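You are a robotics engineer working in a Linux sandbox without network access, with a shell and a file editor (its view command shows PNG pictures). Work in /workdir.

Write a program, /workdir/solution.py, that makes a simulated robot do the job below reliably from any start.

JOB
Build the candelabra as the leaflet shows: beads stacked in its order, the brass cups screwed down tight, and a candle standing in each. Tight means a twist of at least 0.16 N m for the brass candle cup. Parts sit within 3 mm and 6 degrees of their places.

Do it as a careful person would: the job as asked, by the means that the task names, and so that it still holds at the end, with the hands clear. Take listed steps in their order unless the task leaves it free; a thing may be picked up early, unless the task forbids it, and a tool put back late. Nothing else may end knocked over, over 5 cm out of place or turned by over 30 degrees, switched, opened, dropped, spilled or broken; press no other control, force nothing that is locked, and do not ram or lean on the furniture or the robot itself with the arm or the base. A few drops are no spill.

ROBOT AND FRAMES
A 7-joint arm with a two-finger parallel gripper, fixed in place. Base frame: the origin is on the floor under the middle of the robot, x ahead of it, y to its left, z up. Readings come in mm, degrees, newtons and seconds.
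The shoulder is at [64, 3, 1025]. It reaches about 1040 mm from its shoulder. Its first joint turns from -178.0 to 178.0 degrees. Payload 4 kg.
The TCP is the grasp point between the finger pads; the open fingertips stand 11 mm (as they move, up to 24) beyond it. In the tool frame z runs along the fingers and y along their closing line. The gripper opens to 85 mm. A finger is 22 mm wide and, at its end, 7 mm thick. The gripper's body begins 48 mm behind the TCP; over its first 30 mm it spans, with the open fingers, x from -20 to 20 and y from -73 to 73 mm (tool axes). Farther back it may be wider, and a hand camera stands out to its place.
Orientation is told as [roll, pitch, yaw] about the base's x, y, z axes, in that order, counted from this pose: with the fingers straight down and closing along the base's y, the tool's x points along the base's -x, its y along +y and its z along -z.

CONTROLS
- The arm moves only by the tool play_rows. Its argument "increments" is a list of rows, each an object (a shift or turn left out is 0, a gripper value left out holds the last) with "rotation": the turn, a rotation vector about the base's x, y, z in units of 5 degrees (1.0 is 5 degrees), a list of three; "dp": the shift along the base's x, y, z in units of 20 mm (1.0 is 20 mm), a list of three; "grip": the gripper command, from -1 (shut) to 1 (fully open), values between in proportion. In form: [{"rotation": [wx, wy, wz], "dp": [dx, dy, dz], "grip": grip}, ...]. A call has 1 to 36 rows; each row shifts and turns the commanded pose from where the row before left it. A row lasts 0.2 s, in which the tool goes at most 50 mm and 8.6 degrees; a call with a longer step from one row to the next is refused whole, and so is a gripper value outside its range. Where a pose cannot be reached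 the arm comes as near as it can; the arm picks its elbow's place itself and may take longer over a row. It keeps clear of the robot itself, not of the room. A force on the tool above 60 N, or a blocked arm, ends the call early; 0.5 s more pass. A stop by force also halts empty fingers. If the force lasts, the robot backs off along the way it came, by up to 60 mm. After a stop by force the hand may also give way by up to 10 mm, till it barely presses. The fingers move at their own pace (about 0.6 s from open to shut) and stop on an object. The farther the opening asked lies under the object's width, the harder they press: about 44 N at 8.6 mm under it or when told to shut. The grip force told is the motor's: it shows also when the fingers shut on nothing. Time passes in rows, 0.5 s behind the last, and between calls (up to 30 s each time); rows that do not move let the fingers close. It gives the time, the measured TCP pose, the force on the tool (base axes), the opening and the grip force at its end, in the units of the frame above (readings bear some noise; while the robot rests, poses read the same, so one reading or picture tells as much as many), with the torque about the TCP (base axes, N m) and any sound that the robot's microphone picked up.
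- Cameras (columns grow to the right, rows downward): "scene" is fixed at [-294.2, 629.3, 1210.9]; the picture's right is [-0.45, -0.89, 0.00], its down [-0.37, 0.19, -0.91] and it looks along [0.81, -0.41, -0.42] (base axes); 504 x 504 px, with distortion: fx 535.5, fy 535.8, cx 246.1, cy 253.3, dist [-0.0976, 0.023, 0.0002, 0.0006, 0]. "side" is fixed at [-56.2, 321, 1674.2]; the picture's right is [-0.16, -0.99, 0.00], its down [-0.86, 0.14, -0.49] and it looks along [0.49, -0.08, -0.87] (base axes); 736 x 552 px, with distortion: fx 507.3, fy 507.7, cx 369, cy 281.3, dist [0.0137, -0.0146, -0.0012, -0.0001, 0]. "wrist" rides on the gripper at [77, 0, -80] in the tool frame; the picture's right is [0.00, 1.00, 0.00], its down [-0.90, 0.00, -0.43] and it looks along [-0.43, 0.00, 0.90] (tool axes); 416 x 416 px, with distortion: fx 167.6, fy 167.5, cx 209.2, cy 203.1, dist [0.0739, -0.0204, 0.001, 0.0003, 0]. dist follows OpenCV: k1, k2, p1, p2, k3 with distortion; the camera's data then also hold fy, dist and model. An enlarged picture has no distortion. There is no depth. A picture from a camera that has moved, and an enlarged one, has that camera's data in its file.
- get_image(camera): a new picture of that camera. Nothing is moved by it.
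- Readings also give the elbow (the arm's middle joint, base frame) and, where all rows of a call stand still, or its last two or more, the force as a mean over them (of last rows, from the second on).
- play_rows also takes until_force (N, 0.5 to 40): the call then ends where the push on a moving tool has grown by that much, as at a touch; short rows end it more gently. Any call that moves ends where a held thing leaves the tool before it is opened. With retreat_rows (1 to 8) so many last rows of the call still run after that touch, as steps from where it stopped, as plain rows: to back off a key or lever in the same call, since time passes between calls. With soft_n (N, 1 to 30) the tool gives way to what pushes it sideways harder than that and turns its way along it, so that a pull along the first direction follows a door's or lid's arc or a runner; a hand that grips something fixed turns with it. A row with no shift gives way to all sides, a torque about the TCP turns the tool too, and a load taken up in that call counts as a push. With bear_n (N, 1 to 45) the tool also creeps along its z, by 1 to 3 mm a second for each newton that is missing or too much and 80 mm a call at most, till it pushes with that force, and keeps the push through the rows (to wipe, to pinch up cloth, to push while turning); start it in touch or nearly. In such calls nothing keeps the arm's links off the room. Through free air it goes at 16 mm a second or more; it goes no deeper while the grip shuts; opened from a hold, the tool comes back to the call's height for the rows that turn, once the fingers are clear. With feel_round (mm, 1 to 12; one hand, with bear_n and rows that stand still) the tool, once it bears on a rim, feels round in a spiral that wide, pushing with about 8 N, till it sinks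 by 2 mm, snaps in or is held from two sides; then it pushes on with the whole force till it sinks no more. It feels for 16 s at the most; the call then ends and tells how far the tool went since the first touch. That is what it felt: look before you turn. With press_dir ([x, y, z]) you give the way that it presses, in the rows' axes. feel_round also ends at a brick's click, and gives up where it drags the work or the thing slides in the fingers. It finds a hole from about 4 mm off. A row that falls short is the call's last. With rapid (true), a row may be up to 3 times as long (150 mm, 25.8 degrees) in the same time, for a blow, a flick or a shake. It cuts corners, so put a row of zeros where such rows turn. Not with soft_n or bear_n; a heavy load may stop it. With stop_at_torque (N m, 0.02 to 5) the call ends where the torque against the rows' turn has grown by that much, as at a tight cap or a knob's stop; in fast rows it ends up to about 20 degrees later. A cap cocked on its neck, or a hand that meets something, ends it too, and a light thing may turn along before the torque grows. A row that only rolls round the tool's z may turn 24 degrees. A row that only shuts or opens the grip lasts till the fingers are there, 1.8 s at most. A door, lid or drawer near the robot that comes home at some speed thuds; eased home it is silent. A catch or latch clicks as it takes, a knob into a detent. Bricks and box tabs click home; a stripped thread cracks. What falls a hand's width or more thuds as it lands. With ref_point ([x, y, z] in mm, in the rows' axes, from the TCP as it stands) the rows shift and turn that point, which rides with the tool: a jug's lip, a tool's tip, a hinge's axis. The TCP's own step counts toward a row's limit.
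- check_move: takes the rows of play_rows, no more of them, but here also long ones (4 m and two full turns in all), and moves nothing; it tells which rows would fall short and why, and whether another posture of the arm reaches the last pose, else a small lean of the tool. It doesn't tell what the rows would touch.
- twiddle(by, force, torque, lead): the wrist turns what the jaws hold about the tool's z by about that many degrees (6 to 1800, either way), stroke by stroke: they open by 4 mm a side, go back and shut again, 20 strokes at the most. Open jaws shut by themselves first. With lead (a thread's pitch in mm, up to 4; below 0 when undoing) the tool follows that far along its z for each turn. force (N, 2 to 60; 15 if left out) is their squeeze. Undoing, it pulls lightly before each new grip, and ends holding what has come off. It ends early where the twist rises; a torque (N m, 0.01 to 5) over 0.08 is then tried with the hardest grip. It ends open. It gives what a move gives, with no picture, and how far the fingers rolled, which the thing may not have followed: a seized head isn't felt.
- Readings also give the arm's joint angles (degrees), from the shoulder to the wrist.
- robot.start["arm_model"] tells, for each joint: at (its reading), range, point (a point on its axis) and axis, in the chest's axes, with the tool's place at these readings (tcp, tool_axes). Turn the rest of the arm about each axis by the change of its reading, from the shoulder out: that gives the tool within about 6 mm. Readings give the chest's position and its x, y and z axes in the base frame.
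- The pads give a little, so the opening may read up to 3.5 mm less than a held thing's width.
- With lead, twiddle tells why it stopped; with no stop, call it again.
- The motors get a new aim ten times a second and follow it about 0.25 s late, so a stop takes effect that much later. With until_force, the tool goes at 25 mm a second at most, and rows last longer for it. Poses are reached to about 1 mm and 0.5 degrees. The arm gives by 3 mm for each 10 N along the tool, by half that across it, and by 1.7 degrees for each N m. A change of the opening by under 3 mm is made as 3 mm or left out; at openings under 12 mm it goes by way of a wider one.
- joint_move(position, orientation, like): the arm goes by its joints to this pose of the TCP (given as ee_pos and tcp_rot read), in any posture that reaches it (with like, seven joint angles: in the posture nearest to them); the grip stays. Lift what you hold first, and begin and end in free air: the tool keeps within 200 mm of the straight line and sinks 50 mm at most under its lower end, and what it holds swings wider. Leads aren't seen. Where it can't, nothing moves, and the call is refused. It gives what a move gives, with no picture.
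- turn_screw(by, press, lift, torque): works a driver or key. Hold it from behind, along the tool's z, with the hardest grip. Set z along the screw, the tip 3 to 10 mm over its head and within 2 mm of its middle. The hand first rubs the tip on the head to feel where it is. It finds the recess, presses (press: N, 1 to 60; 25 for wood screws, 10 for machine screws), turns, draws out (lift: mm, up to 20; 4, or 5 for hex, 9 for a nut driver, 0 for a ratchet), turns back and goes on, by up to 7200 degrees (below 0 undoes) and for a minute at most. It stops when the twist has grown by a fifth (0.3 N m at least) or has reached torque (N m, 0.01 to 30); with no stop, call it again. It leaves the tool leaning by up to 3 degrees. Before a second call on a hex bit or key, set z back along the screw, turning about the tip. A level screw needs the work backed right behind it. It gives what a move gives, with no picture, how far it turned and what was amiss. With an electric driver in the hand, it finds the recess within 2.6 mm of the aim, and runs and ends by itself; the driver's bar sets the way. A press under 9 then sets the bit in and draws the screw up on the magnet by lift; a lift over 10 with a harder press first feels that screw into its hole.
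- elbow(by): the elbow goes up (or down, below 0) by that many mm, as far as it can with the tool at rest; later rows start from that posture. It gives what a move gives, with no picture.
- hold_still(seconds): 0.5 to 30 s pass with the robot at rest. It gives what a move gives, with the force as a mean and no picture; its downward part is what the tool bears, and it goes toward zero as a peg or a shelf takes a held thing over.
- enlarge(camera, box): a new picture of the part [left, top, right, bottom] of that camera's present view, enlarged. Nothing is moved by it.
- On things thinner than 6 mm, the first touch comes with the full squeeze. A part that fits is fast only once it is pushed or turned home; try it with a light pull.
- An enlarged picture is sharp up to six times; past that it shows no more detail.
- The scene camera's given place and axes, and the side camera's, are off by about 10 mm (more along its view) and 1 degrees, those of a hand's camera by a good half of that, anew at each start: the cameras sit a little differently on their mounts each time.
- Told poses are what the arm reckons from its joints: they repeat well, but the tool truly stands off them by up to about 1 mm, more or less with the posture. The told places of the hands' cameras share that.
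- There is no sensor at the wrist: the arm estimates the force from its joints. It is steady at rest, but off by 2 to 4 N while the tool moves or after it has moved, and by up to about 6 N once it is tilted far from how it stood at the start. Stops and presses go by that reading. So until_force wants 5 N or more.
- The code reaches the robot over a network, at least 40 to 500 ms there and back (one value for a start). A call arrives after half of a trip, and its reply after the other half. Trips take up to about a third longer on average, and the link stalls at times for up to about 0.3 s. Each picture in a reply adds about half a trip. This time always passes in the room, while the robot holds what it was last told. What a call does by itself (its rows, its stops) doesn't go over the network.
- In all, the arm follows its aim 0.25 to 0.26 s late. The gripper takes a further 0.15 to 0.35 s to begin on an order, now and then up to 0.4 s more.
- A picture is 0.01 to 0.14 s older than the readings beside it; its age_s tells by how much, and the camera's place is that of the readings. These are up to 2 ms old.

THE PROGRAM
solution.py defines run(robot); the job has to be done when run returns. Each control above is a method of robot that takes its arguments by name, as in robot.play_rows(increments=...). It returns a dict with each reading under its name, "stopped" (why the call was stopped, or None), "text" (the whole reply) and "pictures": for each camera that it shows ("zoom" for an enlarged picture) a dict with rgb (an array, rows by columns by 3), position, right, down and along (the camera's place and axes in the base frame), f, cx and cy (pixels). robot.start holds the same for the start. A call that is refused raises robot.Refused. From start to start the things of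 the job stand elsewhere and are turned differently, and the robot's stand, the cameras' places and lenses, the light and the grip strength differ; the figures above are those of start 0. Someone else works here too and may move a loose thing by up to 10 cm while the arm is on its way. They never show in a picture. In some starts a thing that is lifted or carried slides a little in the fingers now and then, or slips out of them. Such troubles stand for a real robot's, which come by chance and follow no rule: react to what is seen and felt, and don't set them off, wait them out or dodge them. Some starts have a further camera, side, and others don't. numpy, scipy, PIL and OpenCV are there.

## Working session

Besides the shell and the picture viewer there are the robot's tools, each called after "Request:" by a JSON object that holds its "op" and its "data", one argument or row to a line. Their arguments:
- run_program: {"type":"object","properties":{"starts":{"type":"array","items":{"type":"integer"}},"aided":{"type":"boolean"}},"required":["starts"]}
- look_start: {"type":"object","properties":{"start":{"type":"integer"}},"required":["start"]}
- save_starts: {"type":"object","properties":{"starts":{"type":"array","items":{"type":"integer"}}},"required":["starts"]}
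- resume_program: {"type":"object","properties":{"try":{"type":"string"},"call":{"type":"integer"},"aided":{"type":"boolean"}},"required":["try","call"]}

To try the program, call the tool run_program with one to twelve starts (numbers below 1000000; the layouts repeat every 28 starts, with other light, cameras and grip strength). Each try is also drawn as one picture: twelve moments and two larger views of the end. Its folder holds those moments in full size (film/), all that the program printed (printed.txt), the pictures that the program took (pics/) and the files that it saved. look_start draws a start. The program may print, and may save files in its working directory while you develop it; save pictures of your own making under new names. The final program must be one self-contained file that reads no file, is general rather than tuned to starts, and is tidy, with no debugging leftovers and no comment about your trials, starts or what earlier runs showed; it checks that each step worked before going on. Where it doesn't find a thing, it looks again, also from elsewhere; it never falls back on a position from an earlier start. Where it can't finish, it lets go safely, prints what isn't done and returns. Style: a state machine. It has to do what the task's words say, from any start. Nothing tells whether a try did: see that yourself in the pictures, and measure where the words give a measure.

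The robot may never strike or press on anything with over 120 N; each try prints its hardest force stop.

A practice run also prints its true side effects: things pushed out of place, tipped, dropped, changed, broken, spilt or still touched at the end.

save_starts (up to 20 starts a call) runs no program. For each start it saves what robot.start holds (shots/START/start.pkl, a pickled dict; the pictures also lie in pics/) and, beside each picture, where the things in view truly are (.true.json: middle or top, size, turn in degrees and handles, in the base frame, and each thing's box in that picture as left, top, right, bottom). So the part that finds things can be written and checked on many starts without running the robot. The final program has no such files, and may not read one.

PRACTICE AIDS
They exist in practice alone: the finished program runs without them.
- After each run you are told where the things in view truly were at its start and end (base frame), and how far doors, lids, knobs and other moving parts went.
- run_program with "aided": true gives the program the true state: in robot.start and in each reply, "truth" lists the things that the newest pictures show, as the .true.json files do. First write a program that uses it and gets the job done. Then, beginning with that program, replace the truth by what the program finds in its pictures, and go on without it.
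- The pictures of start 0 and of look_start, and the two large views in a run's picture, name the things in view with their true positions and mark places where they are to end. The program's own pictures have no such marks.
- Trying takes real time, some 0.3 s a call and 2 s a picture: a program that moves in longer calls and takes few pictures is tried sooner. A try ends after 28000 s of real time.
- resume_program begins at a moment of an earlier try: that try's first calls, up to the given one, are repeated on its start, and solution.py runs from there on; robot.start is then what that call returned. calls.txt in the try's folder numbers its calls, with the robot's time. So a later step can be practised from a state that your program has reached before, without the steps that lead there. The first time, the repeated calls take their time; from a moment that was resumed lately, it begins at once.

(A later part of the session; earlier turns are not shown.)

```bash
cd /workdir; ls; ls runs | tail -20; wc -l src/*.py; cat runs/035_start104/log.txt | head -80
```

```text
__pycache__
dev
mk.sh
pics
runs
shots
solution.py
src
start0
tmp
033_start66
033_start70
033_start71
033_start74
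033_start75
033_start79
033_start80
034_start45
035_start100
035_start101
035_start103
035_start104
035_start86
035_start88
035_start91
035_start92
035_start93
035_start95
035_start96
035_start97
   126 src/a_geometry.py
    90 src/b_kit.py
    83 src/c_camera.py
   149 src/d_fit.py
   241 src/e_arm.py
   124 src/f_charts.py
   111 src/g_world.py
   130 src/h_base.py
   219 src/i_find.py
   301 src/j_plan.py
   585 src/k_job.py
  2159 total
--- survey None (call 0, t 0)
#1 play_rows 1 t=0.8 p=[323.3, 326.9, 1089.9] r=[0.1, 0.0, 0.0] F=[0.7, -0.4, -4.3] M=[-0.02, 0.02, 0.13] w=85.0 g=0.1 q=[51, 15, 0, 81, 0, 84, 129]  
#2 joint_move 0 t=8.1 p=[381.4, 382.9, 1215.1] r=[0.2, 24.9, -129.8] F=[-0.1, -2.5, -1.7] M=[0.31, -0.09, -0.05] w=85.0 g=0.1 q=[51, 8, 1, 72, 0, 75, 0]  {'position': [381.39380484326966, 382.922221559489, 1214.8], 'orientation': [0.0, 24.999999999999996, -130.0], 'like': [50.00000000000001, 8.117931035542817, 0.0, 72.00885256232051, 7.513209292237163e-15, 74.87321640213666, -1.266959384671842e-14]}
#3 picture survey 
#4 joint_move 0 t=11.1 p=[557.7, 43.4, 1214.8] r=[0.0, 24.8, -175.1] F=[1.3, -1.7, -2.7] M=[0.25, 0.03, 0.18] w=85.0 g=0.0 q=[5, 8, 0, 72, 0, 75, 0]  {'position': [558.0973490458728, 43.47787137382908, 1214.8], 'orientation': [0.0, 24.999999999999996, -174.99999999999997], 'like': [5.0, 8.117931035542817, 0.0, 72.00885256232051, -5.119913926430644e-16, 74.87321640213666, 9.22151011240674e-16]}
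#5 picture survey 
#6 joint_move 0 t=14.1 p=[442.4, -321.9, 1214.6] r=[0.0, 25.1, 139.9] F=[0.0, -0.7, 0.5] M=[0.08, 0.09, 0.29] w=85.0 g=0.0 q=[-40, 8, 0, 72, 0, 75, 0]  {'position': [443.022221559489, -321.49380484326963, 1214.8], 'orientation': [-1.2722218725854067e-14, 24.999999999999996, 140.0], 'like': [-40.0, 8.117931035542817, 0.0, 72.00885256232051, -1.0242993459543138e-16, 74.87321640213666, -6.22943656953691e-16]}
#7 picture survey 
#8 play_rows 15 t=18.6 p=[783.4, 37.2, 1036.9] r=[-0.1, 21.9, -134.9] F=[-0.9, -3.9, 0.3] M=[0.49, -0.02, 0.15] w=85.0 g=0.0 q=[-9, 54, -22, 30, 2, 82, 44]  
#9 picture survey 
#10 picture survey 
#11 play_rows 4 t=20.6 p=[641.8, 78.8, 1035.9] r=[-0.1, 22.0, -135.2] F=[-0.3, -1.7, -3.9] M=[0.36, -0.25, -0.04] w=85.0 g=0.1 q=[-16, 30, -26, 76, -2, 60, 41]  
#12 picture survey 
#13 picture survey 
#14 play_rows 4 t=22.5 p=[599.1, 220.8, 1036.0] r=[0.0, 21.9, -135.2] F=[0.4, -1.6, -2.8] M=[0.28, -0.04, 0.11] w=85.0 g=0.0 q=[2, 27, -24, 80, 2, 55, 22]  
#15 picture survey 
#16 picture survey 
#17 play_rows 4 t=24.4 p=[457.4, 262.9, 1035.5] r=[0.0, 22.1, -135.1] F=[1.3, -2.3, -1.0] M=[0.39, 0.12, 0.14] w=85.0 g=0.1 q=[8, 12, -26, 101, 1, 47, 12]  
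#18 picture survey 
#19 picture survey 
#20 play_rows 4 t=26.2 p=[415.9, 404.9, 1035.8] r=[0.0, 21.8, -135.2] F=[1.6, -2.4, -1.7] M=[0.38, 0.15, 0.18] w=85.0 g=0.0 q=[30, 20, -27, 91, 16, 50, -17]  
#21 picture survey 
#22 picture survey 
#23 play_rows 4 t=28.1 p=[272.9, 447.4, 1036.3] r=[-0.1, 22.1, -135.1] F=[-0.4, -2.8, -3.6] M=[0.46, -0.12, -0.06] w=85.0 g=0.0 q=[48, 15, -28, 97, 22, 52, -40]  
#24 picture survey 
#25 picture survey 
#26 play_rows 4 t=30.1 p=[230.6, 588.7, 1034.8] r=[-0.1, 21.9, -135.1] F=[-0.3, -0.3, -3.0] M=[0.09, -0.06, 0.15] w=85.0 g=0.1 q=[66, 32, -25, 72, 30, 64, -51]  
#27 picture survey 
#28 picture survey 
!!! the leaflet isn't seen
    cpu 2.9
--- recover None (call 28, t 30.1)
    cpu 0.0
--- survey None (call 28, t 30.1)
#29 play_rows 3 t=33.5 p=[231.2, 588.7, 1090.2] r=[-0.2, 22.0, -135.1] F=[0.6, -3.3, -1.9] M=[0.41, -0.01, 0.11] w=85.0 g=0.0 q=[66, 31, -26, 64, 28, 72, -47]  
#30 joint_move 0 t=36.7 p=[407.6, 359.6, 1214.8] r=[-0.2, 24.9, -134.2] F=[-0.5, -2.7, -2.9] M=[0.45, -0.13, 0.14] w=85.0 g=0.0 q=[43, 8, -4, 72, 0, 75, 0]  {'position': [407.32918522949865, 359.56990016932554, 1214.8], 'orientation': [0.0, 25.00000000000002, -133.99999999999997], 'like': [46.0, 8.117931035542817, 0.0, 72.00885256232051, 1.7856112498808927e-15, 74.87321640213666, -9.329929982737183e-15]}
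#31 picture survey 
#32 joint_move 0 t=39.8 p=[559.6, 8.6, 1214.8] r=[-0.2, 25.0, -179.1] F=[1.0, -2.1, 0.6] M=[0.44, 0.16, 0.11] w=85.0 g=0.0 q=[3, 8, 3, 72, -1, 75, 1]  {'position': [559.9238475781956, 8.626203218641756, 1214.8], 'orientation': [0.0, 24.999999999999996, -178.99999999999997], 'like': [1.0000000000000013, 8.117931035542817, 0.0, 72.00885256232048, 2.438920896426272e-15, 74.8732164021367, -5.638428207318451e-15]}
#33 picture survey 
#34 joint_move 0 t=42.8 p=[419.2, -347.7, 1214.1] r=[0.0, 25.2, 136.0] F=[0.6, -1.4, -1.5] M=[0.02, -0.02, 0.3] w=85.0 g=0.1 q=[-43, 8, 2, 72, 0, 74, 1]  {'position': [419.6699001693256, -347.42918522949867, 1214.8], 'orientation': [0.0, 24.999999999999996, 136.0], 'like': [-44.0, 8.117931035542817, 0.0, 72.00885256232048, 3.0038248404334407e-15, 74.8732164021367, -9.74308803487516e-15]}
#35 picture survey 
#36 play_rows 16 t=47.5 p=[783.2, 42.2, 1035.5] r=[-0.1, 21.6, -135.0] F=[0.9, -2.3, -2.1] M=[0.27, 0.06, 0.18] w=85.0 g=0.1 q=[-9, 54, -22, 30, 3, 82, 43]  
#37 picture survey 
#38 picture survey 
#39 play_rows 4 t=49.4 p=[640.8, 84.8, 1036.0] r=[0.1, 22.0, -135.1] F=[-0.2, -3.7, -3.0] M=[0.69, -0.17, 0.16] w=85.0 g=0.0 q=[-16, 30, -28, 76, 0, 59, 39]  
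#40 picture survey 
#41 picture survey 
#42 play_rows 4 t=52.0 p=[599.6, 226.6, 1035.7] r=[-0.1, 21.9, -135.1] F=[-0.3, -2.3, -0.4] M=[0.26, 0.08, 0.09] w=85.0 g=0.2 q=[1, 27, -26, 80, 4, 55, 21]  
#43 picture survey 
#44 picture survey 
#45 play_rows 4 t=53.9 p=[457.4, 268.6, 1035.6] r=[0.1, 22.0, -135.0] F=[0.5, -2.2, -2.6] M=[0.35, 0.02, 0.11] w=85.0 g=0.1 q=[7, 12, -28, 101, 2, 47, 10]  
#46 picture survey 
#47 picture survey 
#48 play_rows 4 t=55.7 p=[415.2, 410.7, 1035.5] r=[0.0, 21.7, -135.1] F=[1.2, -2.3, -3.0] M=[0.38, 0.07, 0.07] w=85.0 g=0.1 q=[32, 20, -26, 90, 16, 51, -18]  
#49 picture survey 
#50 picture survey 
#51 play_rows 4 t=58.4 p=[273.1, 454.2, 1035.5] r=[-0.1, 21.8, -135.0] F=[0.4, -2.2, -1.3] M=[0.19, 0.08, 0.23] w=85.0 g=0.1 q=[50, 16, -27, 96, 22, 52, -40]  
#52 picture survey 
#53 picture survey 
#54 play_rows 4 t=60.2 p=[231.1, 595.4, 1036.0] r=[0.1, 21.7, -135.1] F=[1.4, -2.7, -0.9] M=[0.4, 0.07, 0.24] w=85.0 g=0.1 q=[66, 33, -26, 70, 31, 65, -51]  
#55 picture survey 
#56 picture survey 
!!! the leaflet isn't seen
    cpu 2.8
--- recover None (call 56, t 60.2)
    cpu 0.0
--- survey None (call 56, t 60.2)
#57 play_rows 3 t=63.5 p=[230.2, 596.1, 1089.7] r=[-0.1, 21.8, -135.0] F=[0.0, -0.5, -2.9] M=[0.08, -0.06, 0.09] w=85.0 g=0.0 q=[67, 32, -26, 62, 29, 73, -47]  
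#58 joint_move 0 t=66.6 p=[325.2, 423.5, 1215.4] r=[0.2, 25.1, -122.0] F=[0.6, -1.2, -2.5] M=[0.24, 0.05, -0.04] w=85.0 g=0.0 q=[55, 8, -4, 72, 1, 75, 0]  {'position': [324.95963211660245, 423.92404807821293, 1214.8], 'orientation': [0.0, 24.999999999999996, -122.0], 'like': [58.00000000000001, 8.117931035542817, 0.0, 72.00885256232051, -2.9825326835881566e-15, 74.87321640213666, 9.104774809742387e-15]}
#59 picture survey 
#60 joint_move 0 t=69.8 p=[546.7, 112.4, 1214.5] r=[-0.2, 25.1, -166.7] F=[-0.6, -2.3, -2.8] M=[0.4, -0.17, 0.22] w=85.0 g=0.0 q=[14, 8, 2, 72, -1, 75, 1]  {'position': [547.1850323926176, 112.3755271719325, 1214.8], 'orientation': [-1.2722218725854067e-14, 24.999999999999996, -167.0], 'like': [12.999999999999998, 8.117931035542817, 0.0, 72.00885256232048, -5.826127666089255e-15, 74.8732164021367, 1.5504879244550893e-14]}
#61 picture survey 
#62 joint_move 0 t=72.7 p=[483.8, -265.6, 1215.2] r=[-0.3, 25.0, 147.8] F=[-0.5, 0.4, -1.1] M=[-0.18, -0.07, 0.08] w=85.0 g=0.2 q=[-29, 8, 4, 72, -1, 75, 1]  {'position': [484.02404807821296, -265.0596321166025, 1214.8], 'orientation': [0.0, 24.999999999999996, 148.00000000000003], 'like': [-32.00000000000001, 8.117931035542817, 0.0, 72.00885256232051, -7.613728138334665e-15, 74.87321640213666, 1.962833898794939e-14]}
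#63 picture survey 
#64 play_rows 14 t=77.1 p=[782.5, 37.4, 1035.1] r=[0.3, 22.0, -134.8] F=[0.8, -2.6, -1.7] M=[0.36, 0.16, 0.11] w=85.0 g=0.1 q=[-9, 53, -19, 32, 0, 81, 44]  
#65 picture survey 
#66 picture survey 
#67 play_rows 4 t=79.1 p=[639.8, 79.7, 1035.0] r=[0.3, 22.2, -134.9] F=[1.2, -1.1, -2.2] M=[0.31, 0.1, 0.11] w=85.0 g=0.2 q=[-14, 29, -23, 77, -4, 59, 42]  
#68 picture survey 
#69 picture survey 
```

```bash
cd /workdir; cat src/i_find.py
```

```text
# ----------------------------------------------------------------------------- finding things

def find_mat(views, shoulder):
    """The mat's rough pose, from an overview."""
    chart = Chart(Pose([shoulder[0] + 440, shoulder[1], clutter_height(views, shoulder) - 12]), 800, 6.0)
    mat, contrast = chart.best_rectangle(chart.blend(views, matness)[0], MAT_SIZE, 25, np.arange(0, 180, 3) * DEG)
    if contrast < 0.2:
        raise Trouble("the mat isn't seen")
    return mat @ Pose(R=turn(UP * np.pi * (mat.R[:, 1] @ (mat.p - shoulder) < 0)))


def find_base(views, mat):
    """The base's rough pose, from its speckles."""
    chart = Chart(mat.shifted(UP * BASE_HEIGHT), 520, 4.0)
    base, contrast = chart.best_rectangle(chart.blend(views, speckle)[0], (290, BASE_SIZE[1]), 20,
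                                          np.arange(0, 180, 4) * DEG)
    if contrast < 0.12:
        raise Trouble("the base isn't seen")
    return base


def fit_mat(views, rough):
    chart = Chart(rough, 480, 2.0)
    return chart.best_rectangle(chart.blend(views, matness)[0], MAT_SIZE, 8, np.arange(-9, 9.1, 0.3) * DEG, 8)[0]


def find_leaflet(views, mat):
    """The pose of the leaflet, which leans back behind the mat, from its print as pairs of views see it."""
    def standing(x, y, yaw):
        return (mat @ Pose([x, y, -MAT_THICKNESS], turn(UP * yaw) @ turn(X_AXIS * LEAFLET_LEAN))
                @ Pose([0, LEAFLET_SIZE[1] / 2, 0]))

    chart = Chart(standing(0, MAT_SIZE[1] / 2 + 80, 0), 420, 1.5)
    found = [(view, features(image, seen & (chart.points[..., 2] > mat.p[2] - 20)))
             for view in views for image, seen in [laid_on(chart, view)]]
    points = [np.zeros((0, 3))]
    for (a, in_a), (b, in_b) in itertools.combinations(found, 2):
        if norm(a.pose.p - b.pose.p) > 100:
            i, j = flat_matches(in_a, in_b, 1.5)
            crossed, gap = crossing(a.pose.p, chart.point(in_a[0][i]) - a.pose.p,
                                    b.pose.p, chart.point(in_b[0][j]) - b.pose.p)
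            points.append(mat.local(crossed[gap < 2]))
    x, y, z = np.concatenate(points).T
    foot = y - (z + MAT_THICKNESS) / np.tan(LEAFLET_LEAN)
    x, foot = (values[(z > 10) & (z < 300) & (foot > MAT_SIZE[1] / 2 - 30)] for values in (x, foot))
    if len(x) < 30:
        raise Trouble("the leaflet isn't seen")
    middle = np.mean(np.percentile(x, [2, 98]))
    y, slope = least_squares(lambda line: line[0] + line[1] * (x - middle) - foot, [np.median(foot), 0],
                             loss="cauchy", f_scale=2.0).x
    return standing(middle, y, np.arctan(slope))


def rest_guesses(shape, point, world):
    """The poses in which a part may lie with its centre at about this point; it may lean on an edge."""
    spins = np.arange(3) * 2 * np.pi / 3 / shape.sides if shape.sides else [0.0]
    turns = [turn(UP * spin) for spin in spins]
    turns += [turn(25 * DEG * heading(way)) @ R for way in np.arange(4) * np.pi / 2 for R in turns]
    for tilt in shape.rests[1:]:
        ways = [0] if tilt == 180 else np.arange(0, 180 if shape.flips else 360, 15 if shape is CANDLE else 30)
        turns += [turn(UP * way * DEG) @ turn(Y_AXIS * tilt * DEG) for way in ways]
    ground = world.ground(point)
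    return [Pose([*point[:2], ground - (shape.corners @ R[2]).min()], R) for R in turns]


def behind_hand(view, points):
    """Which of these points a finger hides from the camera."""
    eye, local = view.tool.local(view.pose.p), view.tool.local(points)
    low, high = hand_boxes(view.opening)[:, :8]
    with np.errstate(divide="ignore", invalid="ignore"):
        a, b = ((side - eye) / (local - eye)[:, None] for side in (low, high))
    enter, leave = np.minimum(a, b).max(-1), np.maximum(a, b).min(-1)
    return ((enter < leave) & (enter < 1.0) & (leave > 0)).any(1)


def showing(views, point):
    """The views that show this point about as sharply as the best of them."""
    views = [view for view in views if view.sees(view.project(point)[None, None])[0, 0]]
    sharpest = max((view.scale_at(point) for view in views), default=0)
    return [view for view in views if view.scale_at(point) > 0.62 * sharpest]


def find_rack(views, world, centre, radius):
    """The candle rack's pose, if the views show the whole of it within radius of centre."""
    chart = Chart(Pose([*centre[:2], world.mat.p[2] + RACK_HEIGHT], world.mat.R), radius + 100, 2.0)
    image = chart.blend(views, lambda view: view.likeness("wood"))[0]
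    rough, contrast = chart.best_rectangle(image, RACK_SIZE, 12, np.arange(0, 180, 6) * DEG)
    if contrast < 0.5:
        return None
    chart = Chart(rough, 130, 1.0)
    image = chart.blend(showing(views, rough.p), lambda view: view.likeness("wood"))[0]
    rack, contrast = chart.best_rectangle(image, RACK_SIZE, 6, np.arange(-4, 4.1, 0.5) * DEG, 6)
    return rack if contrast > 0.55 else None


def clues(shape, colour, views, world, centre, radius):
    """For each place within radius where the part's colour shows, the poses in which it might be there."""
    chart = Chart(Pose(centre, world.mat.R), radius + 60, 3.0)
    chart.points[..., 2] = world.ground(chart.points) + (20 if colour == "white" else 13)
    beside = abs(world.mat.local(chart.points)[..., :2]) - np.array(MAT_SIZE) / 2
    in_leaflet = world.leaflet.local(chart.points)
    tint = "brass" if shape is CUP else colour
    image, seen = chart.blend(views, paleness if colour == "white" else lambda view: view.likeness(tint))
    allowed = ((norm((chart.points - centre)[..., :2]) < radius) & (beside < 170).all(-1) & (seen > 0)
               & ((in_leaflet[..., 2] > 0) | (abs(in_leaflet[..., 0]) > LEAFLET_SIZE[0] / 2)))
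    plain = allowed & ~on_base(world.base.local(chart.points), 8)
    spots = chart.spots(image, 17, plain, 0.12, 10 if shape is CUP else 5)
    spots += chart.spots(image, 17, allowed & ~plain, 0.25, 2)
    if colour == "white":
        spots += chart.spots(image, 5, plain, 0.25, 5)
    if shape is CANDLE:
        upright = chart.column(views, colour, world.mat.p[2] - centre[2] + np.array([35, 55, 75, 95]))
        spots += chart.spots(upright, 11, plain, 0.2, 4)
    guesses = [rest_guesses(shape, spot, world) for spot in spots]
    if shape is CANDLE and world.rack:
        guesses += [[hole] for hole in world.rack_places() if norm((hole.p - centre)[:2]) < radius]
    return guesses


def fit_loose(shape, colour, guesses, views, world):
    """The best fit from these guesses, if it is good and the part rests on something."""
    def hidden(view, points):
        return behind_hand(view, points) | world.in_rack(points)

    views = showing(views, guesses[0].p)
    if not views:
        return None
    fit = best_fit(shape, colour, guesses, views, lambda guess: stiffness(guess, 100, 1.0, 1, 10), hidden)
    corners = fit.pose.apply(shape.corners)
    good = fit.support > 0.4 and fit.score > (25 if colour == "white" else 0)
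    return fit if good and -8 < (corners[:, 2] - world.ground(corners)).min() < 12 else None


def take_stock(views, world, centre, radius):
    """Bring the loose parts' poses up to date from these views; returns the parts that were seen."""
    def shift(part, fit):
        """How far the part would have moved; one that was seen much less clearly, or never, may be anywhere."""
        distance = norm(part.pose.p - fit.pose.p) if part.pose else 25.0
        return min(distance, 25.0) if fit.support > part.trust + 0.2 else distance

    loose = [part for part in world.parts if not part.placed]
    world.rack = find_rack(views, world, centre, radius) or world.rack
    found = [(shape, colour, fit_loose(shape, colour, guesses, views, world))
             for shape, colour in dict.fromkeys((part.shape, part.colour) for part in loose)
             for guesses in clues(shape, colour, views, world, centre, radius)]
    seen = []
    for shape, colour, fit in sorted((entry for entry in found if entry[2]), key=lambda entry: -entry[2].score):
        others = seen + [part for part in world.parts if part.placed]
        kin = [part for part in loose if (part.shape, part.colour) == (shape, colour) and part not in seen]
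        if kin and not any(overlap(shape, fit.pose, other) for other in others):
            part = min(kin, key=lambda part: shift(part, fit))
            if shift(part, fit) <= (150 if fit.support > 0.6 else 25):
                part.pose, part.trust = fit.pose, fit.support
                note('stock', part.name, fit.support, fit.score, fit.pose.p, fit.pose.axis)
                seen.append(part)
    return seen


def overlap(shape, pose, other):
    """Whether a shape at this pose would be where the other part is."""
    cores = [p.apply(spaced(0.7 * s.bottom, 0.7 * s.top, 4.0)[:, None] * UP)
             for s, p in ((shape, pose), (other.shape, other.pose))]
    return norm(cores[0][:, None] - cores[1]).min() < 18


def fit_held(shape, colour, expected, view):
    """The part between the pads, or None if it isn't seen there.

    One picture tells little along its line of sight, so the simplest account that fits is taken:
    the part sits as expected, it has slid up or down, it has shifted any way, or it has swivelled too.
    """
    def fit(guesses, shift, rise, swivel):
        rock = swivel if shape is BALL else 0.7 * DEG
        lever = np.eye(6)
        lever[:3, 3:] = np.cross(np.eye(3), pads.p - expected.p).T
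        yields = np.zeros((2, 2, 3, 3))
        yields[0, 0] = (np.outer(x, x) + np.outer(z, z)) * shift ** 2 + np.outer(y, y) * 0.3 ** 2
        yields[0, 0] += np.outer(down, down) * rise ** 2
        yields[1, 1] = np.eye(3) * rock ** 2 + np.outer(y, y) * swivel ** 2
        matrix = lever.T @ np.linalg.inv(yields.swapaxes(1, 2).reshape(6, 6)) @ lever
        matrix[3:, 3:] += 1e6 * np.outer(expected.axis, expected.axis) * (not shape.sides)
        return best_fit(shape, colour, guesses, [view], lambda guess: (guess, matrix), behind_hand,
                        4.0 if rise > 1 else 2.0)

    x, y, z = view.tool.R.T
    down = unit(y * y[2] - UP)
    pads = Pose(expected.apply(UP * np.mean(shape.grip_band)))
    shifts = [down * slide for slide in (0, 4, 8, 12, -4, -8)] + [z * 6, z * 12, x * 5, -x * 5]
    swivelled = [pads @ Pose(R=turn(y * swivel * DEG)) @ pads.inverse() @ expected for swivel in (0, -15, 15)]
    accounts = [(1.0, fit([expected], 0.5, 0.0, 1.5 * DEG)),
                (0.85, fit([expected.shifted(shift) for shift in shifts[:6]], 0.4, 8.0, 1.5 * DEG)),
                (0.72, fit([expected.shifted(shift) for shift in shifts], 3.0, 8.0, 1.5 * DEG)),
                (0.55, fit([pose.shifted(shift) for pose in swivelled for shift in shifts], 8.0, 8.0, 20 * DEG))]
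    note('held', *[x for _, f in accounts for x in (round(f.score), f.support, np.r_[view.tool.R.T @ (f.pose.p - expected.p), y @ f.pose.offset_from(expected)[3:] / DEG].round(1))])
    best = max(accounts, key=lambda account: account[0] * account[1].score)[1]
    return best if best.support > 0.3 else None


def fit_seated(shape, colour, seat, views, heights=(0,)):
    """The part's pose if the views show it on the seat's axis at about one of these heights, else None."""
    def hidden(view, points):
        in_cup = (shape is CANDLE) & (seat.local(points)[:, 2] < shape.bottom + CUP_DEPTH + 6)
        return behind_hand(view, points) | in_cup

    spins = np.array([0, 1, -1]) * 2 * np.pi / 3 / shape.sides if shape.sides else [0.0]
    guesses = [seat @ Pose(UP * height, turn(UP * spin)) for height in heights for spin in spins]
    fit = best_fit(shape, colour, guesses, views,
                   lambda guess: stiffness(guess, 0.3, 3.0, 1 * DEG, 20 * DEG if shape.sides else 1e-3), hidden, 4.0)
    note('seated', fit.support, fit.pose.offset_from(seat) / [1, 1, 1, DEG, DEG, DEG])
    return fit.pose if fit.support > 0.35 else None


def in_place(shape, pose, seat, leeway):
    """Whether a part at this pose is within 3 mm of its seat, and tilted or turned by less than leeway."""
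    local = seat.inverse() @ pose
    spin = wrap(azimuth(local.R[:, 0]), 2 * np.pi / shape.sides) if shape.sides else 0.0
    return norm(local.p) < 3 and max(angle_between(local.axis, UP), abs(spin)) < leeway
```

```bash
cd /workdir; cat src/k_job.py
```

```text
# ----------------------------------------------------------------------------- the job

TRIES_PER_STEP = 12
TIGHT = 0.18          # N m, as measured; the job asks for 0.16
STIFF = 0.30          # N m; a stroke ends where the twist has grown by this much
TRIAL = 15 * DEG      # the turn over which the twist is measured
LEAD = THREAD_PITCH / (2 * np.pi)
FIRST_THREAD = 2.2    # how far a cup slips over its rod before the threads meet


@dataclass
class Step:
    """One part's place: its rod, and the height of its centre over the base."""

    rod: str
    name: str
    shape: Shape
    height: float
    part: Part = None

    def __str__(self):
        return f"{self.name} on the {self.rod} rod"

    @property
    def done(self):
        return self.part is not None and self.part.placed

    def seat(self, base):
        return base @ Pose([RODS[self.rod][0], 0, self.height])

    def site(self, base):
        entry = CUP_DEPTH if self.shape is CANDLE else RODS[self.rod][1] - self.height - self.shape.bottom
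        return Site(variants(self.shape, self.seat(base)), base.axis, entry)


def leaflet_steps():
    kinds = [(rod, f"{colour} {name}", BEADS[name]) for rod, colour, name in THREADING]
    kinds += [(rod, name, shape) for name, shape in (("cup", CUP), ("candle", CANDLE)) for rod in RODS]
    level, steps = dict.fromkeys(RODS, 0.0), []
    for rod, name, shape in kinds:
        steps.append(Step(rod, name, shape, level[rod] - CUP_DEPTH * (shape is CANDLE) - shape.bottom))
        level[rod] = steps[-1].height + shape.top
    return steps


class Job:
    """The state machine: each state does one thing, checks it, and returns the next state."""

    def __init__(self, robot):
        self.arm, self.world, self.steps = Arm(robot), World(), leaflet_steps()
        self.pattern = None
        self.step = self.part = None      # what is being worked on
        self.early = False                # it is only being brought out, ahead of its turn
        self.brought_out = set()
        self.views = []                   # the latest pictures of it
        self.holding = False
        self.hold = None                  # the tool in the part's frame
        self.width = 0.0                  # of the part between the pads
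        self.site = self.placing = None   # where the part is going, and how
        self.turned = None                # how far a cup has been turned since it was set on its rod
        self.rolled = 0.0                 # how far the hand has turned in the present stroke
        self.last_place = None            # where to begin a search
        self.way_out = None               # the pose to back off to from close quarters
        self.tries = self.misses = self.inspections = 0

    def run(self):
        state = self.survey
        while state:
            try:
                state = state()
            except Exception as trouble:    # a refused call or a fit that breaks down is mended like any Trouble
                print(f"{state.__name__}, {self.step or 'at the start'}: {trouble}")
                self.tries += 1
                state = None if state == self.leave else self.recover
        left = [str(step) for step in self.steps if not step.done]
        print("Not done: " + ", ".join(left) if left else "The candelabra is built.")

    # ---- moving and looking

    def room(self, without=None):
        return Room(self.world, without, self.hold.local(self.part.shape.corners) if self.holding else None)

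    def travel(self, goal, opening=None):
        room, openings = self.room(), {self.arm.opening, opening or self.arm.opening}
        self.arm.travel(goal, lambda tool: min(room.clearance(tool, width) for width in openings), opening)

    def back_off(self):
        self.turn_back()
        if self.way_out:
            goal, self.way_out = self.way_out, None
            self.arm.move(goal)

    def look_at(self, point, distance, radius, subject=None):
        """Add a picture of point from a side that it wasn't seen from yet; a new try looks from elsewhere."""
        distance *= 1 + 0.1 * (self.tries % 4)
        self.travel(next_viewpoint(self.arm, self.room(), point, distance, self.views, Room(self.world, subject)),
                    None if self.holding else FULL_OPENING)
        self.views.append(self.arm.picture(point, radius))

    def scan(self, sway):
        """Picture the whole mat from a row of stations that sway to and fro across it."""
        mat, views = self.world.mat, []
        downward = tool_rotation(azimuth(mat.R[:, 1]), 22 * DEG)
        stations = [mat.apply([x, sway * (-1) ** k, 0]) for k, x in enumerate(np.linspace(390, -390, 7))]
        for point in stations[::1 if mat.local(self.arm.tool.p)[0] > 0 else -1]:
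            pose = self.arm.within_reach(aimed(downward, point, 400))
            if pose and self.room().clearance(pose, FULL_OPENING) > 20:
                self.travel(pose, FULL_OPENING)
                views += [self.arm.picture(point, 255), self.arm.picture(point)]
        return views

    # ---- states: getting to know the table

    def survey(self):
        """Find the mat from high up, and the base from a scan of the mat."""
        arm, world = self.arm, self.world
        world.mat = world.base = world.leaflet = None
        arm.move(Pose([*arm.tool.p[:2], max(arm.tool.p[2], arm.shoulder[2] + 65)], arm.tool.R), FULL_OPENING)
        overview = []
        for way in (np.array([50, 5, -40]) + 4 * self.tries * (-1) ** self.tries) * DEG:
            if not arm.jump(Pose(arm.shoulder + 500 * heading(way) + 190 * UP, tool_rotation(way, 25 * DEG))):
                raise Trouble("can't get an overview")
            overview.append(arm.picture(arm.tool.p - 400 * UP))
        arm.balance = white_balance(overview)
        for view in overview:
            view.balance = np.float32(arm.balance)
        world.mat = find_mat(overview, arm.shoulder)
        self.views = overview + self.scan(35.0)
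        world.base = find_base([view for view in self.views if view.enlarged], world.mat)
        world.leaflet = find_leaflet(self.views, world.mat)
        return self.calibrate

    def calibrate(self):
        """Calibrate the camera on the base, then measure the base, the mat and the leaflet and find the parts."""
        arm, world, scanned = self.arm, self.world, self.views[3:]
        poses = viewpoints(arm, self.room(), world.base.p, (250, 275, 300, 330), 42 * DEG, world.base.p[2] + 150)
        close = []
        for pose in sorted(varied(poses, world.base.p, 6), key=lambda pose: arm.coordinates(pose)[5]):
            self.travel(pose)
            close.append(arm.picture(world.base.p + 15 * UP, 175))
        views = close + [view for view in scanned if view.enlarged]
        base = fit_base(close, calibrate(views, world.base)[1])
        arm.mount, top = calibrate(views, base, outer_feet(close, base))
        world.base = fit_base(close, top)
        for view in self.views:
            view.pose = view.told @ arm.mount
        world.mat = fit_mat(scanned, Pose([*world.mat.p[:2], world.base.p[2] - BASE_HEIGHT], world.mat.R))
        world.leaflet = find_leaflet(self.views + close, world.mat)
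        take_stock(scanned, world, world.mat.p, TABLE_REACH)
        self.pattern = Pattern(close, world.base)
        note('base', world.base.p, world.base.axis, azimuth(world.base.R[:, 0]) / DEG, 'mount', arm.mount.offset_from(Pose()) / [1, 1, 1, DEG, DEG, DEG])
        return self.choose

    # ---- states: getting hold of a part

    def choose(self):
        """Take up the next step of the leaflet, or first bring out a part that the stacks would hem in."""
        self.tries = self.misses = 0
        self.last_place = self.turned = self.step = None
        to_do = [step for step in self.steps if not step.done]
        if not to_do:
            return self.inspect
        loose = sorted((part for part in self.world.parts if not part.placed),
                       key=lambda part: norm(part.pose.p - self.world.base.p) if part.pose else np.inf)
        self.part = next((part for part in loose if part not in self.brought_out and self.at_risk(part)), None)
        if self.part:
            self.brought_out.add(self.part)
        else:
            self.part = next(part for part in loose if part.name == to_do[0].name)
        self.step = next(step for step in to_do if step.name == self.part.name)
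        self.step.part, self.early = self.part, self.step is not to_do[0]
        return self.look

    def at_risk(self, part):
        """Whether the stacks, with a margin round them, may be in the way of taking this part when its turn comes."""
        base = self.world.base
        if not part.pose or not on_base(base.local(part.pose.p), 150):
            return False
        last = max(k for k, step in enumerate(self.steps) if step.name == part.name)
        stacks = [step.seat(base).apply(step.shape.skin * 1.25) for step in self.steps[:last] if not step.done]
        return bool(stacks) and hemmed_in(self.arm, self.world, part, stacks)

    def look(self):
        """Measure the part, and whatever lies round it, from two sides."""
        part = self.part
        if not part.pose:
            return self.search
        self.last_place, self.views = part.pose.p, []
        for _ in range(2):
            self.look_at(self.last_place, 170 + 2 * part.shape.size, 125, part)
        if part not in take_stock(self.views, self.world, self.last_place, 115):
            part.pose = None
            raise Trouble("it isn't where it was")
        self.world.level_with(part)
        if norm(part.pose.p - self.last_place) > 50:
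            raise Trouble("it has been moved")
        return self.choose if self.early and not self.at_risk(part) else self.pick

    def search(self):
        """Look for a missing part round its last place, and then over the whole table."""
        if self.last_place is not None:
            centre, self.last_place, self.views = self.last_place, None, []
            for _ in range(2):
                self.look_at(centre, 340, 230)
            take_stock(self.views, self.world, centre, 220)
        if not self.part.pose:
            take_stock(self.scan((40.0 + 10 * self.tries) * (-1) ** self.tries), self.world,
                       self.world.mat.p, TABLE_REACH)
        if not self.part.pose:
            raise Trouble("it isn't found")
        return self.look

    def pick(self):
        """Take the part so that it can go to its place, or else so that it can be set down better."""
        arm, part, shape = self.arm, self.part, self.part.shape
        room, place = self.room(part), self.step.site(self.world.base)
        direct = [] if self.early or shape is CUP and part.pose.axis[2] < 0.7 else [place]
        plan = plan_grasp(arm, room, shape, part.pose, itertools.chain(direct, spare_sites(arm, room, shape)))
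        if not plan:
            return self.haul
        self.site, grasp = plan
        note('grasp', grasp.cost, np.degrees(np.arctan2(grasp.hold.axis[1], -grasp.hold.axis[2])), grasp.hold.p, self.site.entry)
        tool = grasp.part @ grasp.skew @ grasp.hold
        self.travel(tool.shifted(-tool.axis * standoff(shape)), grasp.opening)
        lying = self.confirm(grasp.part) @ grasp.skew
        self.close_at(room.off_the_floor(lying @ grasp.hold, shape.width, 1.0))
        self.width = shape.width
        self.lift(Pose((lying.inverse() @ arm.tool).p * [0, 1, 1], grasp.hold.R))
        return self.carry

    def haul(self):
        """Take a part that can't be held properly where it lies in any way at all, to move it to a spare spot."""
        arm, part = self.arm, self.part
        grasp = rough_grasp(arm, self.room(part), part.shape, part.pose)
        if not grasp:
            raise Trouble("the hand can't get at it")
        tool, opening = grasp
        self.travel(tool.shifted(-tool.axis * standoff(part.shape)), opening)
        shift = self.confirm(part.pose).p - part.pose.p
        self.close_at(tool.shifted(shift * [1, 1, 0]))
        self.width = max(arm.opening + 1, 12.0)
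        self.lift(part.pose.inverse() @ tool)
        return self.put_down

    def close_at(self, tool):
        """Go in to this pose along the fingers, and shut the jaws."""
        arm = self.arm
        self.way_out = tool.shifted(-tool.axis * standoff(self.part.shape))
        arm.move(self.way_out)
        arm.touch(tool, 9.0)
        if norm(arm.tool.p - tool.p) > 2.5:
            raise Trouble("the hand didn't get all the way in")
        arm.jaws(0.0)

    def lift(self, hold):
        """Lift the part, which the jaws now hold like this, off the table or off its rod."""
        arm, part, place = self.arm, self.part, self.step.site(self.world.base)
        if not self.gripped():
            raise Trouble(f"the jaws closed to {arm.opening:.1f} mm")
        on_rod = norm(place.poses[0].local(part.pose.p)[:2]) < 5
        self.holding, self.hold, part.pose, self.way_out = True, hold, None, None
        arm.move(arm.aim.shifted(place.up * (place.entry + 10) if on_rod else UP * 35), step=12.0)

    def confirm(self, pose):
        """The part's pose with one more picture, from just over it; it must not have moved meanwhile."""
        def hidden(view, points):
            return behind_hand(view, points) | self.world.in_rack(points)

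        shape, colour = self.part.shape, self.part.colour
        view = self.arm.picture(pose.p, 1.6 * shape.size)
        prior = stiffness(pose, 2.0, 1.0, 3 * DEG, 3 * DEG if shape.sides else 1e-3)
        fit = refine(shape, colour, pose, self.views + [view], (2, 1.5, 1, 1, 0.8), prior, hidden)
        support = refine(shape, colour, fit.pose, [view], (1.5,), prior, hidden).support
        note('confirm', support, fit.pose.p, fit.pose.offset_from(pose) / [1, 1, 1, DEG, DEG, DEG])
        if support < 0.3:
            raise Trouble("it has been moved")
        return fit.pose

    def gripped(self):
        return self.arm.squeeze > 5 and -3.8 < self.arm.opening - self.width < 2

    # ---- states: bringing it to its place

    def carry(self):
        """Bring the part over its site, and line it up with it."""
        arm, shape, aside, sought = self.arm, self.part.shape, not self.site.entry, False
        for _ in range(6):
            if not aside:
                self.site = self.step.site(self.world.base)
            self.placing = best_placing(arm, Room(self.world), shape, self.hold, self.site)
            if not self.placing:
                return self.set_aside
            self.travel(self.over_seat(self.site.entry + HOVER))
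            planned, base = self.over_seat(0.0), self.world.base
            self.measure_hold()
            if not (aside or self.glance_at_base() or sought):
                self.seek_base()
                sought = True
                continue
            self.placing.seat = self.world.base @ base.inverse() @ self.placing.seat
            change = self.over_seat(0.0).offset_from(planned)
            if norm(change[:3]) < 4 and norm(change[3:]) < 5 * DEG:
                self.way_out = self.over_seat(max(self.site.entry + HOVER, standoff(shape)))
                return self.set_down if aside else {CUP: self.mount, CANDLE: self.stand}.get(shape, self.thread)
        raise Trouble("it doesn't stay put in the fingers")

    def set_aside(self):
        """Find a spare site for a part that can't go to its place as it is held."""
        room = Room(self.world)
        for self.site in spare_sites(self.arm, room, self.part.shape):
            if best_placing(self.arm, room, self.part.shape, self.hold, self.site):
                return self.carry
        return self.put_down

    def over_seat(self, height):
        """The tool pose that holds the part so far over its seat."""
        return (self.placing.seat @ self.hold).shifted(self.site.up * height)

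    def height(self):
        """How far over its seat the held part is."""
        return (self.arm.tool.p - self.over_seat(0.0).p) @ self.site.up

    def measure_hold(self):
        """See how the part sits in the fingers."""
        shape = self.part.shape
        expected = self.arm.tool @ self.hold.inverse()
        view = self.arm.picture(expected.p, 1.5 * shape.size)
        fit = fit_held(shape, self.part.colour, expected, view) if self.gripped() else None
        if not fit:
            raise Trouble("it isn't seen in the fingers")
        self.hold = fit.pose.inverse() @ view.tool

    def glance_at_base(self):
        """Measure the base anew from where the hand is; tells whether it was seen about where it stood."""
        pattern = self.pattern
        self.views = [self.arm.picture(self.world.base.p, 165)]
        base = pattern.locate(self.views, pattern.base, 10.0, 0.5)
        note('base', base and base.offset_from(pattern.base) / [1, 1, 1, DEG, DEG, DEG])
        if not base or norm(base.offset_from(pattern.base) * [1, 1, 1, 150, 150, 150]) > 4:
            return False
        self.update_base(base)
        return True

    def seek_base(self):
        """Find the base again from two more sides."""
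        for _ in range(2):
            self.look_at(self.world.base.p, 340, 280)
        base = self.pattern.locate(self.views, self.pattern.base, 130.0, 20.0)
        if not base:
            raise Trouble("the base isn't seen")
        self.pattern.base = base
        self.update_base(base)

    def update_base(self, base):
        self.world.base = base
        for step in self.steps:
            if step.done:
                step.part.pose = step.seat(base)

    def enter(self, depth, least):
        """Lower the part into its way in by up to depth; after misses, aim a little to one side after another."""
        arm, entry = self.arm, self.site.entry
        if self.misses > 1:
            self.placing.seat = self.placing.seat.shifted(heading(2.4 * self.misses) * np.sqrt(self.misses))
        arm.settle(self.over_seat(entry + 4))
        arm.touch(arm.aim.shifted(-self.site.up * (4 + depth)), 6.0, step=1.2)
        note('entered', entry - self.height())
        if not self.gripped():
            raise Trouble("it has slipped out")
        if entry - self.height() < least:
            self.misses += 1
            raise Trouble(f"it stopped {entry - self.height():.1f} mm into its way in")

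    def thread(self):
        """Slide the bead down its rod as far as the hand can follow."""
        self.enter(7.0, 5.5)
        self.arm.touch(self.over_seat(self.placing.drop + 0.3), 8.0, step=5.0)
        if self.site.entry - self.height() < min(10, self.site.entry - 3):
            raise Trouble("it jams on the rod")
        return self.let_go

    def stand(self):
        """Slide the candle into its cup, down to the bottom."""
        self.enter(8.0, 6.5)
        if not self.arm.touch(self.over_seat(-8.0), 7.0, step=1.5):
            raise Trouble("it doesn't meet the bottom of its cup")
        note('stood', self.height())
        return self.let_go

    def mount(self):
        """Set the cup on the end of its rod, turn it, and pull lightly to see that its thread has caught."""
        arm, up, first = self.arm, self.site.up, min(self.placing.stroke, 120 * DEG)
        self.enter(6.0, -0.5)
        self.placing.seat = self.placing.seat.shifted(up * (self.height() - self.site.entry + FIRST_THREAD - 0.5))
        self.turned = 0.0
        for _ in range(3):
            if not self.twist(first - self.rolled, 4 * DEG):
                break
        arm.touch(arm.aim.shifted(up * 4.0), 6.0, step=0.6)
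        note('caught', self.height() - self.site.entry + FIRST_THREAD)
        if self.height() > self.site.entry or not self.gripped():
            self.misses += 1
            raise Trouble("its thread doesn't catch")
        arm.move(self.round_cup(self.rolled))
        arm.jaws(CUP.width + RELEASE)
        self.holding, self.part.pose = False, self.placing.seat
        return self.screw

    def screw(self):
        """Screw the cup down, briskly while its thread is sure to run free, till two strokes in a row find it tight."""
        free_run, proofs = (self.site.entry - FIRST_THREAD) / LEAD, 0
        while self.turned < 2 * free_run:
            self.turn_back()
            self.arm.jaws(0.0)
            if not self.gripped():
                self.turned = self.part.pose = None
                raise Trouble("it isn't on the rod")
            brisk = self.turned < free_run - DEG and not proofs
            angle = min(free_run - self.turned if brisk else 0.0, self.placing.stroke - TRIAL)
            angle = max(angle, 15 * DEG if proofs else 45 * DEG)
            stopped = self.twist(angle, (8 if brisk else 3) * DEG)
            note('twist', angle / DEG, self.rolled / DEG, self.turned / DEG)
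            if brisk and not stopped:
                self.arm.jaws(CUP.width + RELEASE)
                continue
            proofs = proofs + 1 if self.try_twist() >= TIGHT else 0
            if proofs == 2:
                self.back_off()
                return self.check
        self.turned = None
        raise Trouble("it doesn't get tight")

    def round_cup(self, angle, lead=0.0):
        """The tool pose at the cup's height, turned clockwise by angle from the start of a stroke."""
        sunk = LEAD * (self.turned or 0.0) + lead * (angle - self.rolled)
        height = max(self.site.entry - FIRST_THREAD - sunk, 0.0)
        return self.over_seat(height).spun(self.placing.seat, -angle)

    def twist(self, angle, step):
        """Turn the gripped cup on by angle; tells whether a rising twist ended that early."""
        arm, start = self.arm, self.rolled
        stop = arm.play([self.round_cup(a, LEAD) for a in spaced(start, start + angle, step)[1:]],
                        stop_at_torque=STIFF)
        if stop:
            rolled = -turn_vector(arm.tool.R @ self.round_cup(start).R.T) @ self.site.up
            angle = max(wrap(rolled - angle / 2) + angle / 2, DEG)
        self.turned, self.rolled = self.turned + angle, start + angle
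        if stop and "torque" not in stop:
            raise Trouble(stop)
        return stop is not None

    def try_twist(self):
        """The twist that the cup stands: the mean over a few nudges, against the same nudges with open jaws."""
        def mean_twist():
            readings = []
            for pose in nudges:
                arm.move(pose)
                readings.append(arm.moment @ self.site.up)
            note('nudges', np.array(readings))
            return np.mean(readings)

        arm = self.arm
        start, *nudges = (self.round_cup(self.rolled + angle) for angle in np.linspace(0, TRIAL, 7))
        gripping = mean_twist()
        self.turned, self.rolled = self.turned + TRIAL, self.rolled + TRIAL
        arm.jaws(CUP.width + RELEASE)
        arm.move(start)
        return gripping - mean_twist()

    def turn_back(self):
        """Go back to the start of the stroke."""
        rolled, self.rolled = self.rolled, 0.0
        if rolled:
            self.arm.follow([self.round_cup(back) for back in spaced(rolled, 0, 8 * DEG)[1:]])

    def regrip(self):
        """Bring the open hand back round a cup that is on its rod."""
        way_out = self.over_seat(standoff(CUP))
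        self.travel(way_out, CUP.width + RELEASE)
        self.way_out, self.turned = way_out, self.turned or 0.0
        if self.arm.touch(self.round_cup(0.0), 9.0):
            self.turned = self.part.pose = None
            raise Trouble("the hand met something on the way in")
        return self.screw

    def set_down(self):
        """Lower the part onto its spare site."""
        self.arm.move(self.over_seat(6.0))
        self.arm.touch(self.over_seat(-2.5), 6.0, step=1.5)
        return self.let_go

    def put_down(self):
        """Lower the part, as it is held, onto the freest bit of the mat."""
        arm = self.arm
        tool = spare_drop(arm, Room(self.world), self.hold.local(self.part.shape.corners), self.width + RELEASE)
        self.travel(tool.shifted(UP * 60))
        self.way_out, self.site = arm.aim, Site([], UP)
        arm.touch(tool.shifted(UP * -15), 6.0, step=2.5)
        self.placing = Placing(0.0, arm.tool @ self.hold.inverse(), 0.0, 0.0)
        return self.let_go

    def let_go(self):
        """Open the jaws and back off."""
        self.arm.jaws(self.width + RELEASE)
        self.holding, self.part.pose = False, self.placing.seat
        self.back_off()
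        if self.site.entry:
            return self.check
        self.tries += 1
        return self.recover

    def check(self):
        """See that the part is at its place; if it sits on its rod in some other way, take it again."""
        part, shape, site = self.part, self.part.shape, self.step.site(self.world.base)
        seat = site.poses[0]
        self.views = [self.arm.picture(seat.p, 2 * shape.size)]
        while True:
            pose = fit_seated(shape, part.colour, seat, self.views)
            if pose and in_place(shape, pose, seat, min(4.5 + self.tries / 4, 6) * DEG):
                part.pose, part.placed = seat, True
                print(f"done: {self.step}")
                return self.choose
            if len(self.views) > 3:
                break
            self.look_at(seat.p, 170 + 2 * shape.size, 2 * shape.size + site.entry / 2, part)
        part.pose = fit_seated(shape, part.colour, seat, self.views, spaced(0, site.entry, 6))
        self.last_place = seat.p
        if not part.pose or self.tries >= TRIES_PER_STEP:
            raise Trouble("it isn't at its place")
        self.tries += 2
        return self.regrip if shape is CUP else self.pick

    # ---- states: mending and ending

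    def recover(self):
        """Back off, and go on from where the part now is."""
        arm, spent = self.arm, self.tries >= TRIES_PER_STEP
        if self.pattern is None or self.step is None or self.tries > TRIES_PER_STEP + 2:
            return self.survey if self.pattern is None and not spent else self.leave
        if self.holding and self.gripped():
            self.back_off()
            self.turned = None
            return self.put_down if spent or self.width != self.part.shape.width else self.carry
        over_seat = self.holding and norm(self.step.seat(self.world.base).local(arm.tool.p)[:2]) < 30
        if self.holding:
            self.holding, self.last_place = False, np.r_[arm.tool.p[:2], self.world.mat.p[2]]
        if self.way_out or over_seat:
            arm.jaws(max(arm.opening, self.part.shape.width + RELEASE))
            self.back_off()
        if spent:
            return self.choose if self.early else self.leave
        return self.regrip if self.turned is not None else self.check if over_seat else self.look

    def inspect(self):
        """See that the candles still stand in their cups, and take up again what doesn't."""
        base, self.views = self.world.base, []
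        self.inspections += 1
        middle = base.apply(UP * self.steps[-2].height)
        while len(self.views) < 4:
            self.look_at(middle, 260, 170)
            amiss = [step for step in self.steps[-len(RODS):]
                     if not fit_seated(CANDLE, step.part.colour, step.seat(base), self.views)]
            if not amiss:
                return self.leave
        for step in amiss:
            step.part.pose, step.part.placed = None, False
        return self.choose if self.inspections < 3 else self.leave

    def leave(self):
        """Let go of whatever is still held, just where it is, and lift the hand clear."""
        arm = self.arm
        if self.holding:
            self.way_out, self.holding = arm.aim, False
            arm.touch(arm.aim.shifted(UP * (self.world.mat.p[2] - arm.aim.p[2])), 6.0, step=2.5)
            arm.jaws(self.width + RELEASE)
        self.back_off()
        if self.world.mat:
            above = Pose([*arm.tool.p[:2], max(arm.tool.p[2], self.world.mat.p[2] + 350)], arm.tool.R)
            self.travel(arm.within_reach(above) or arm.aim)


def run(robot):
    Job(robot).run()
```

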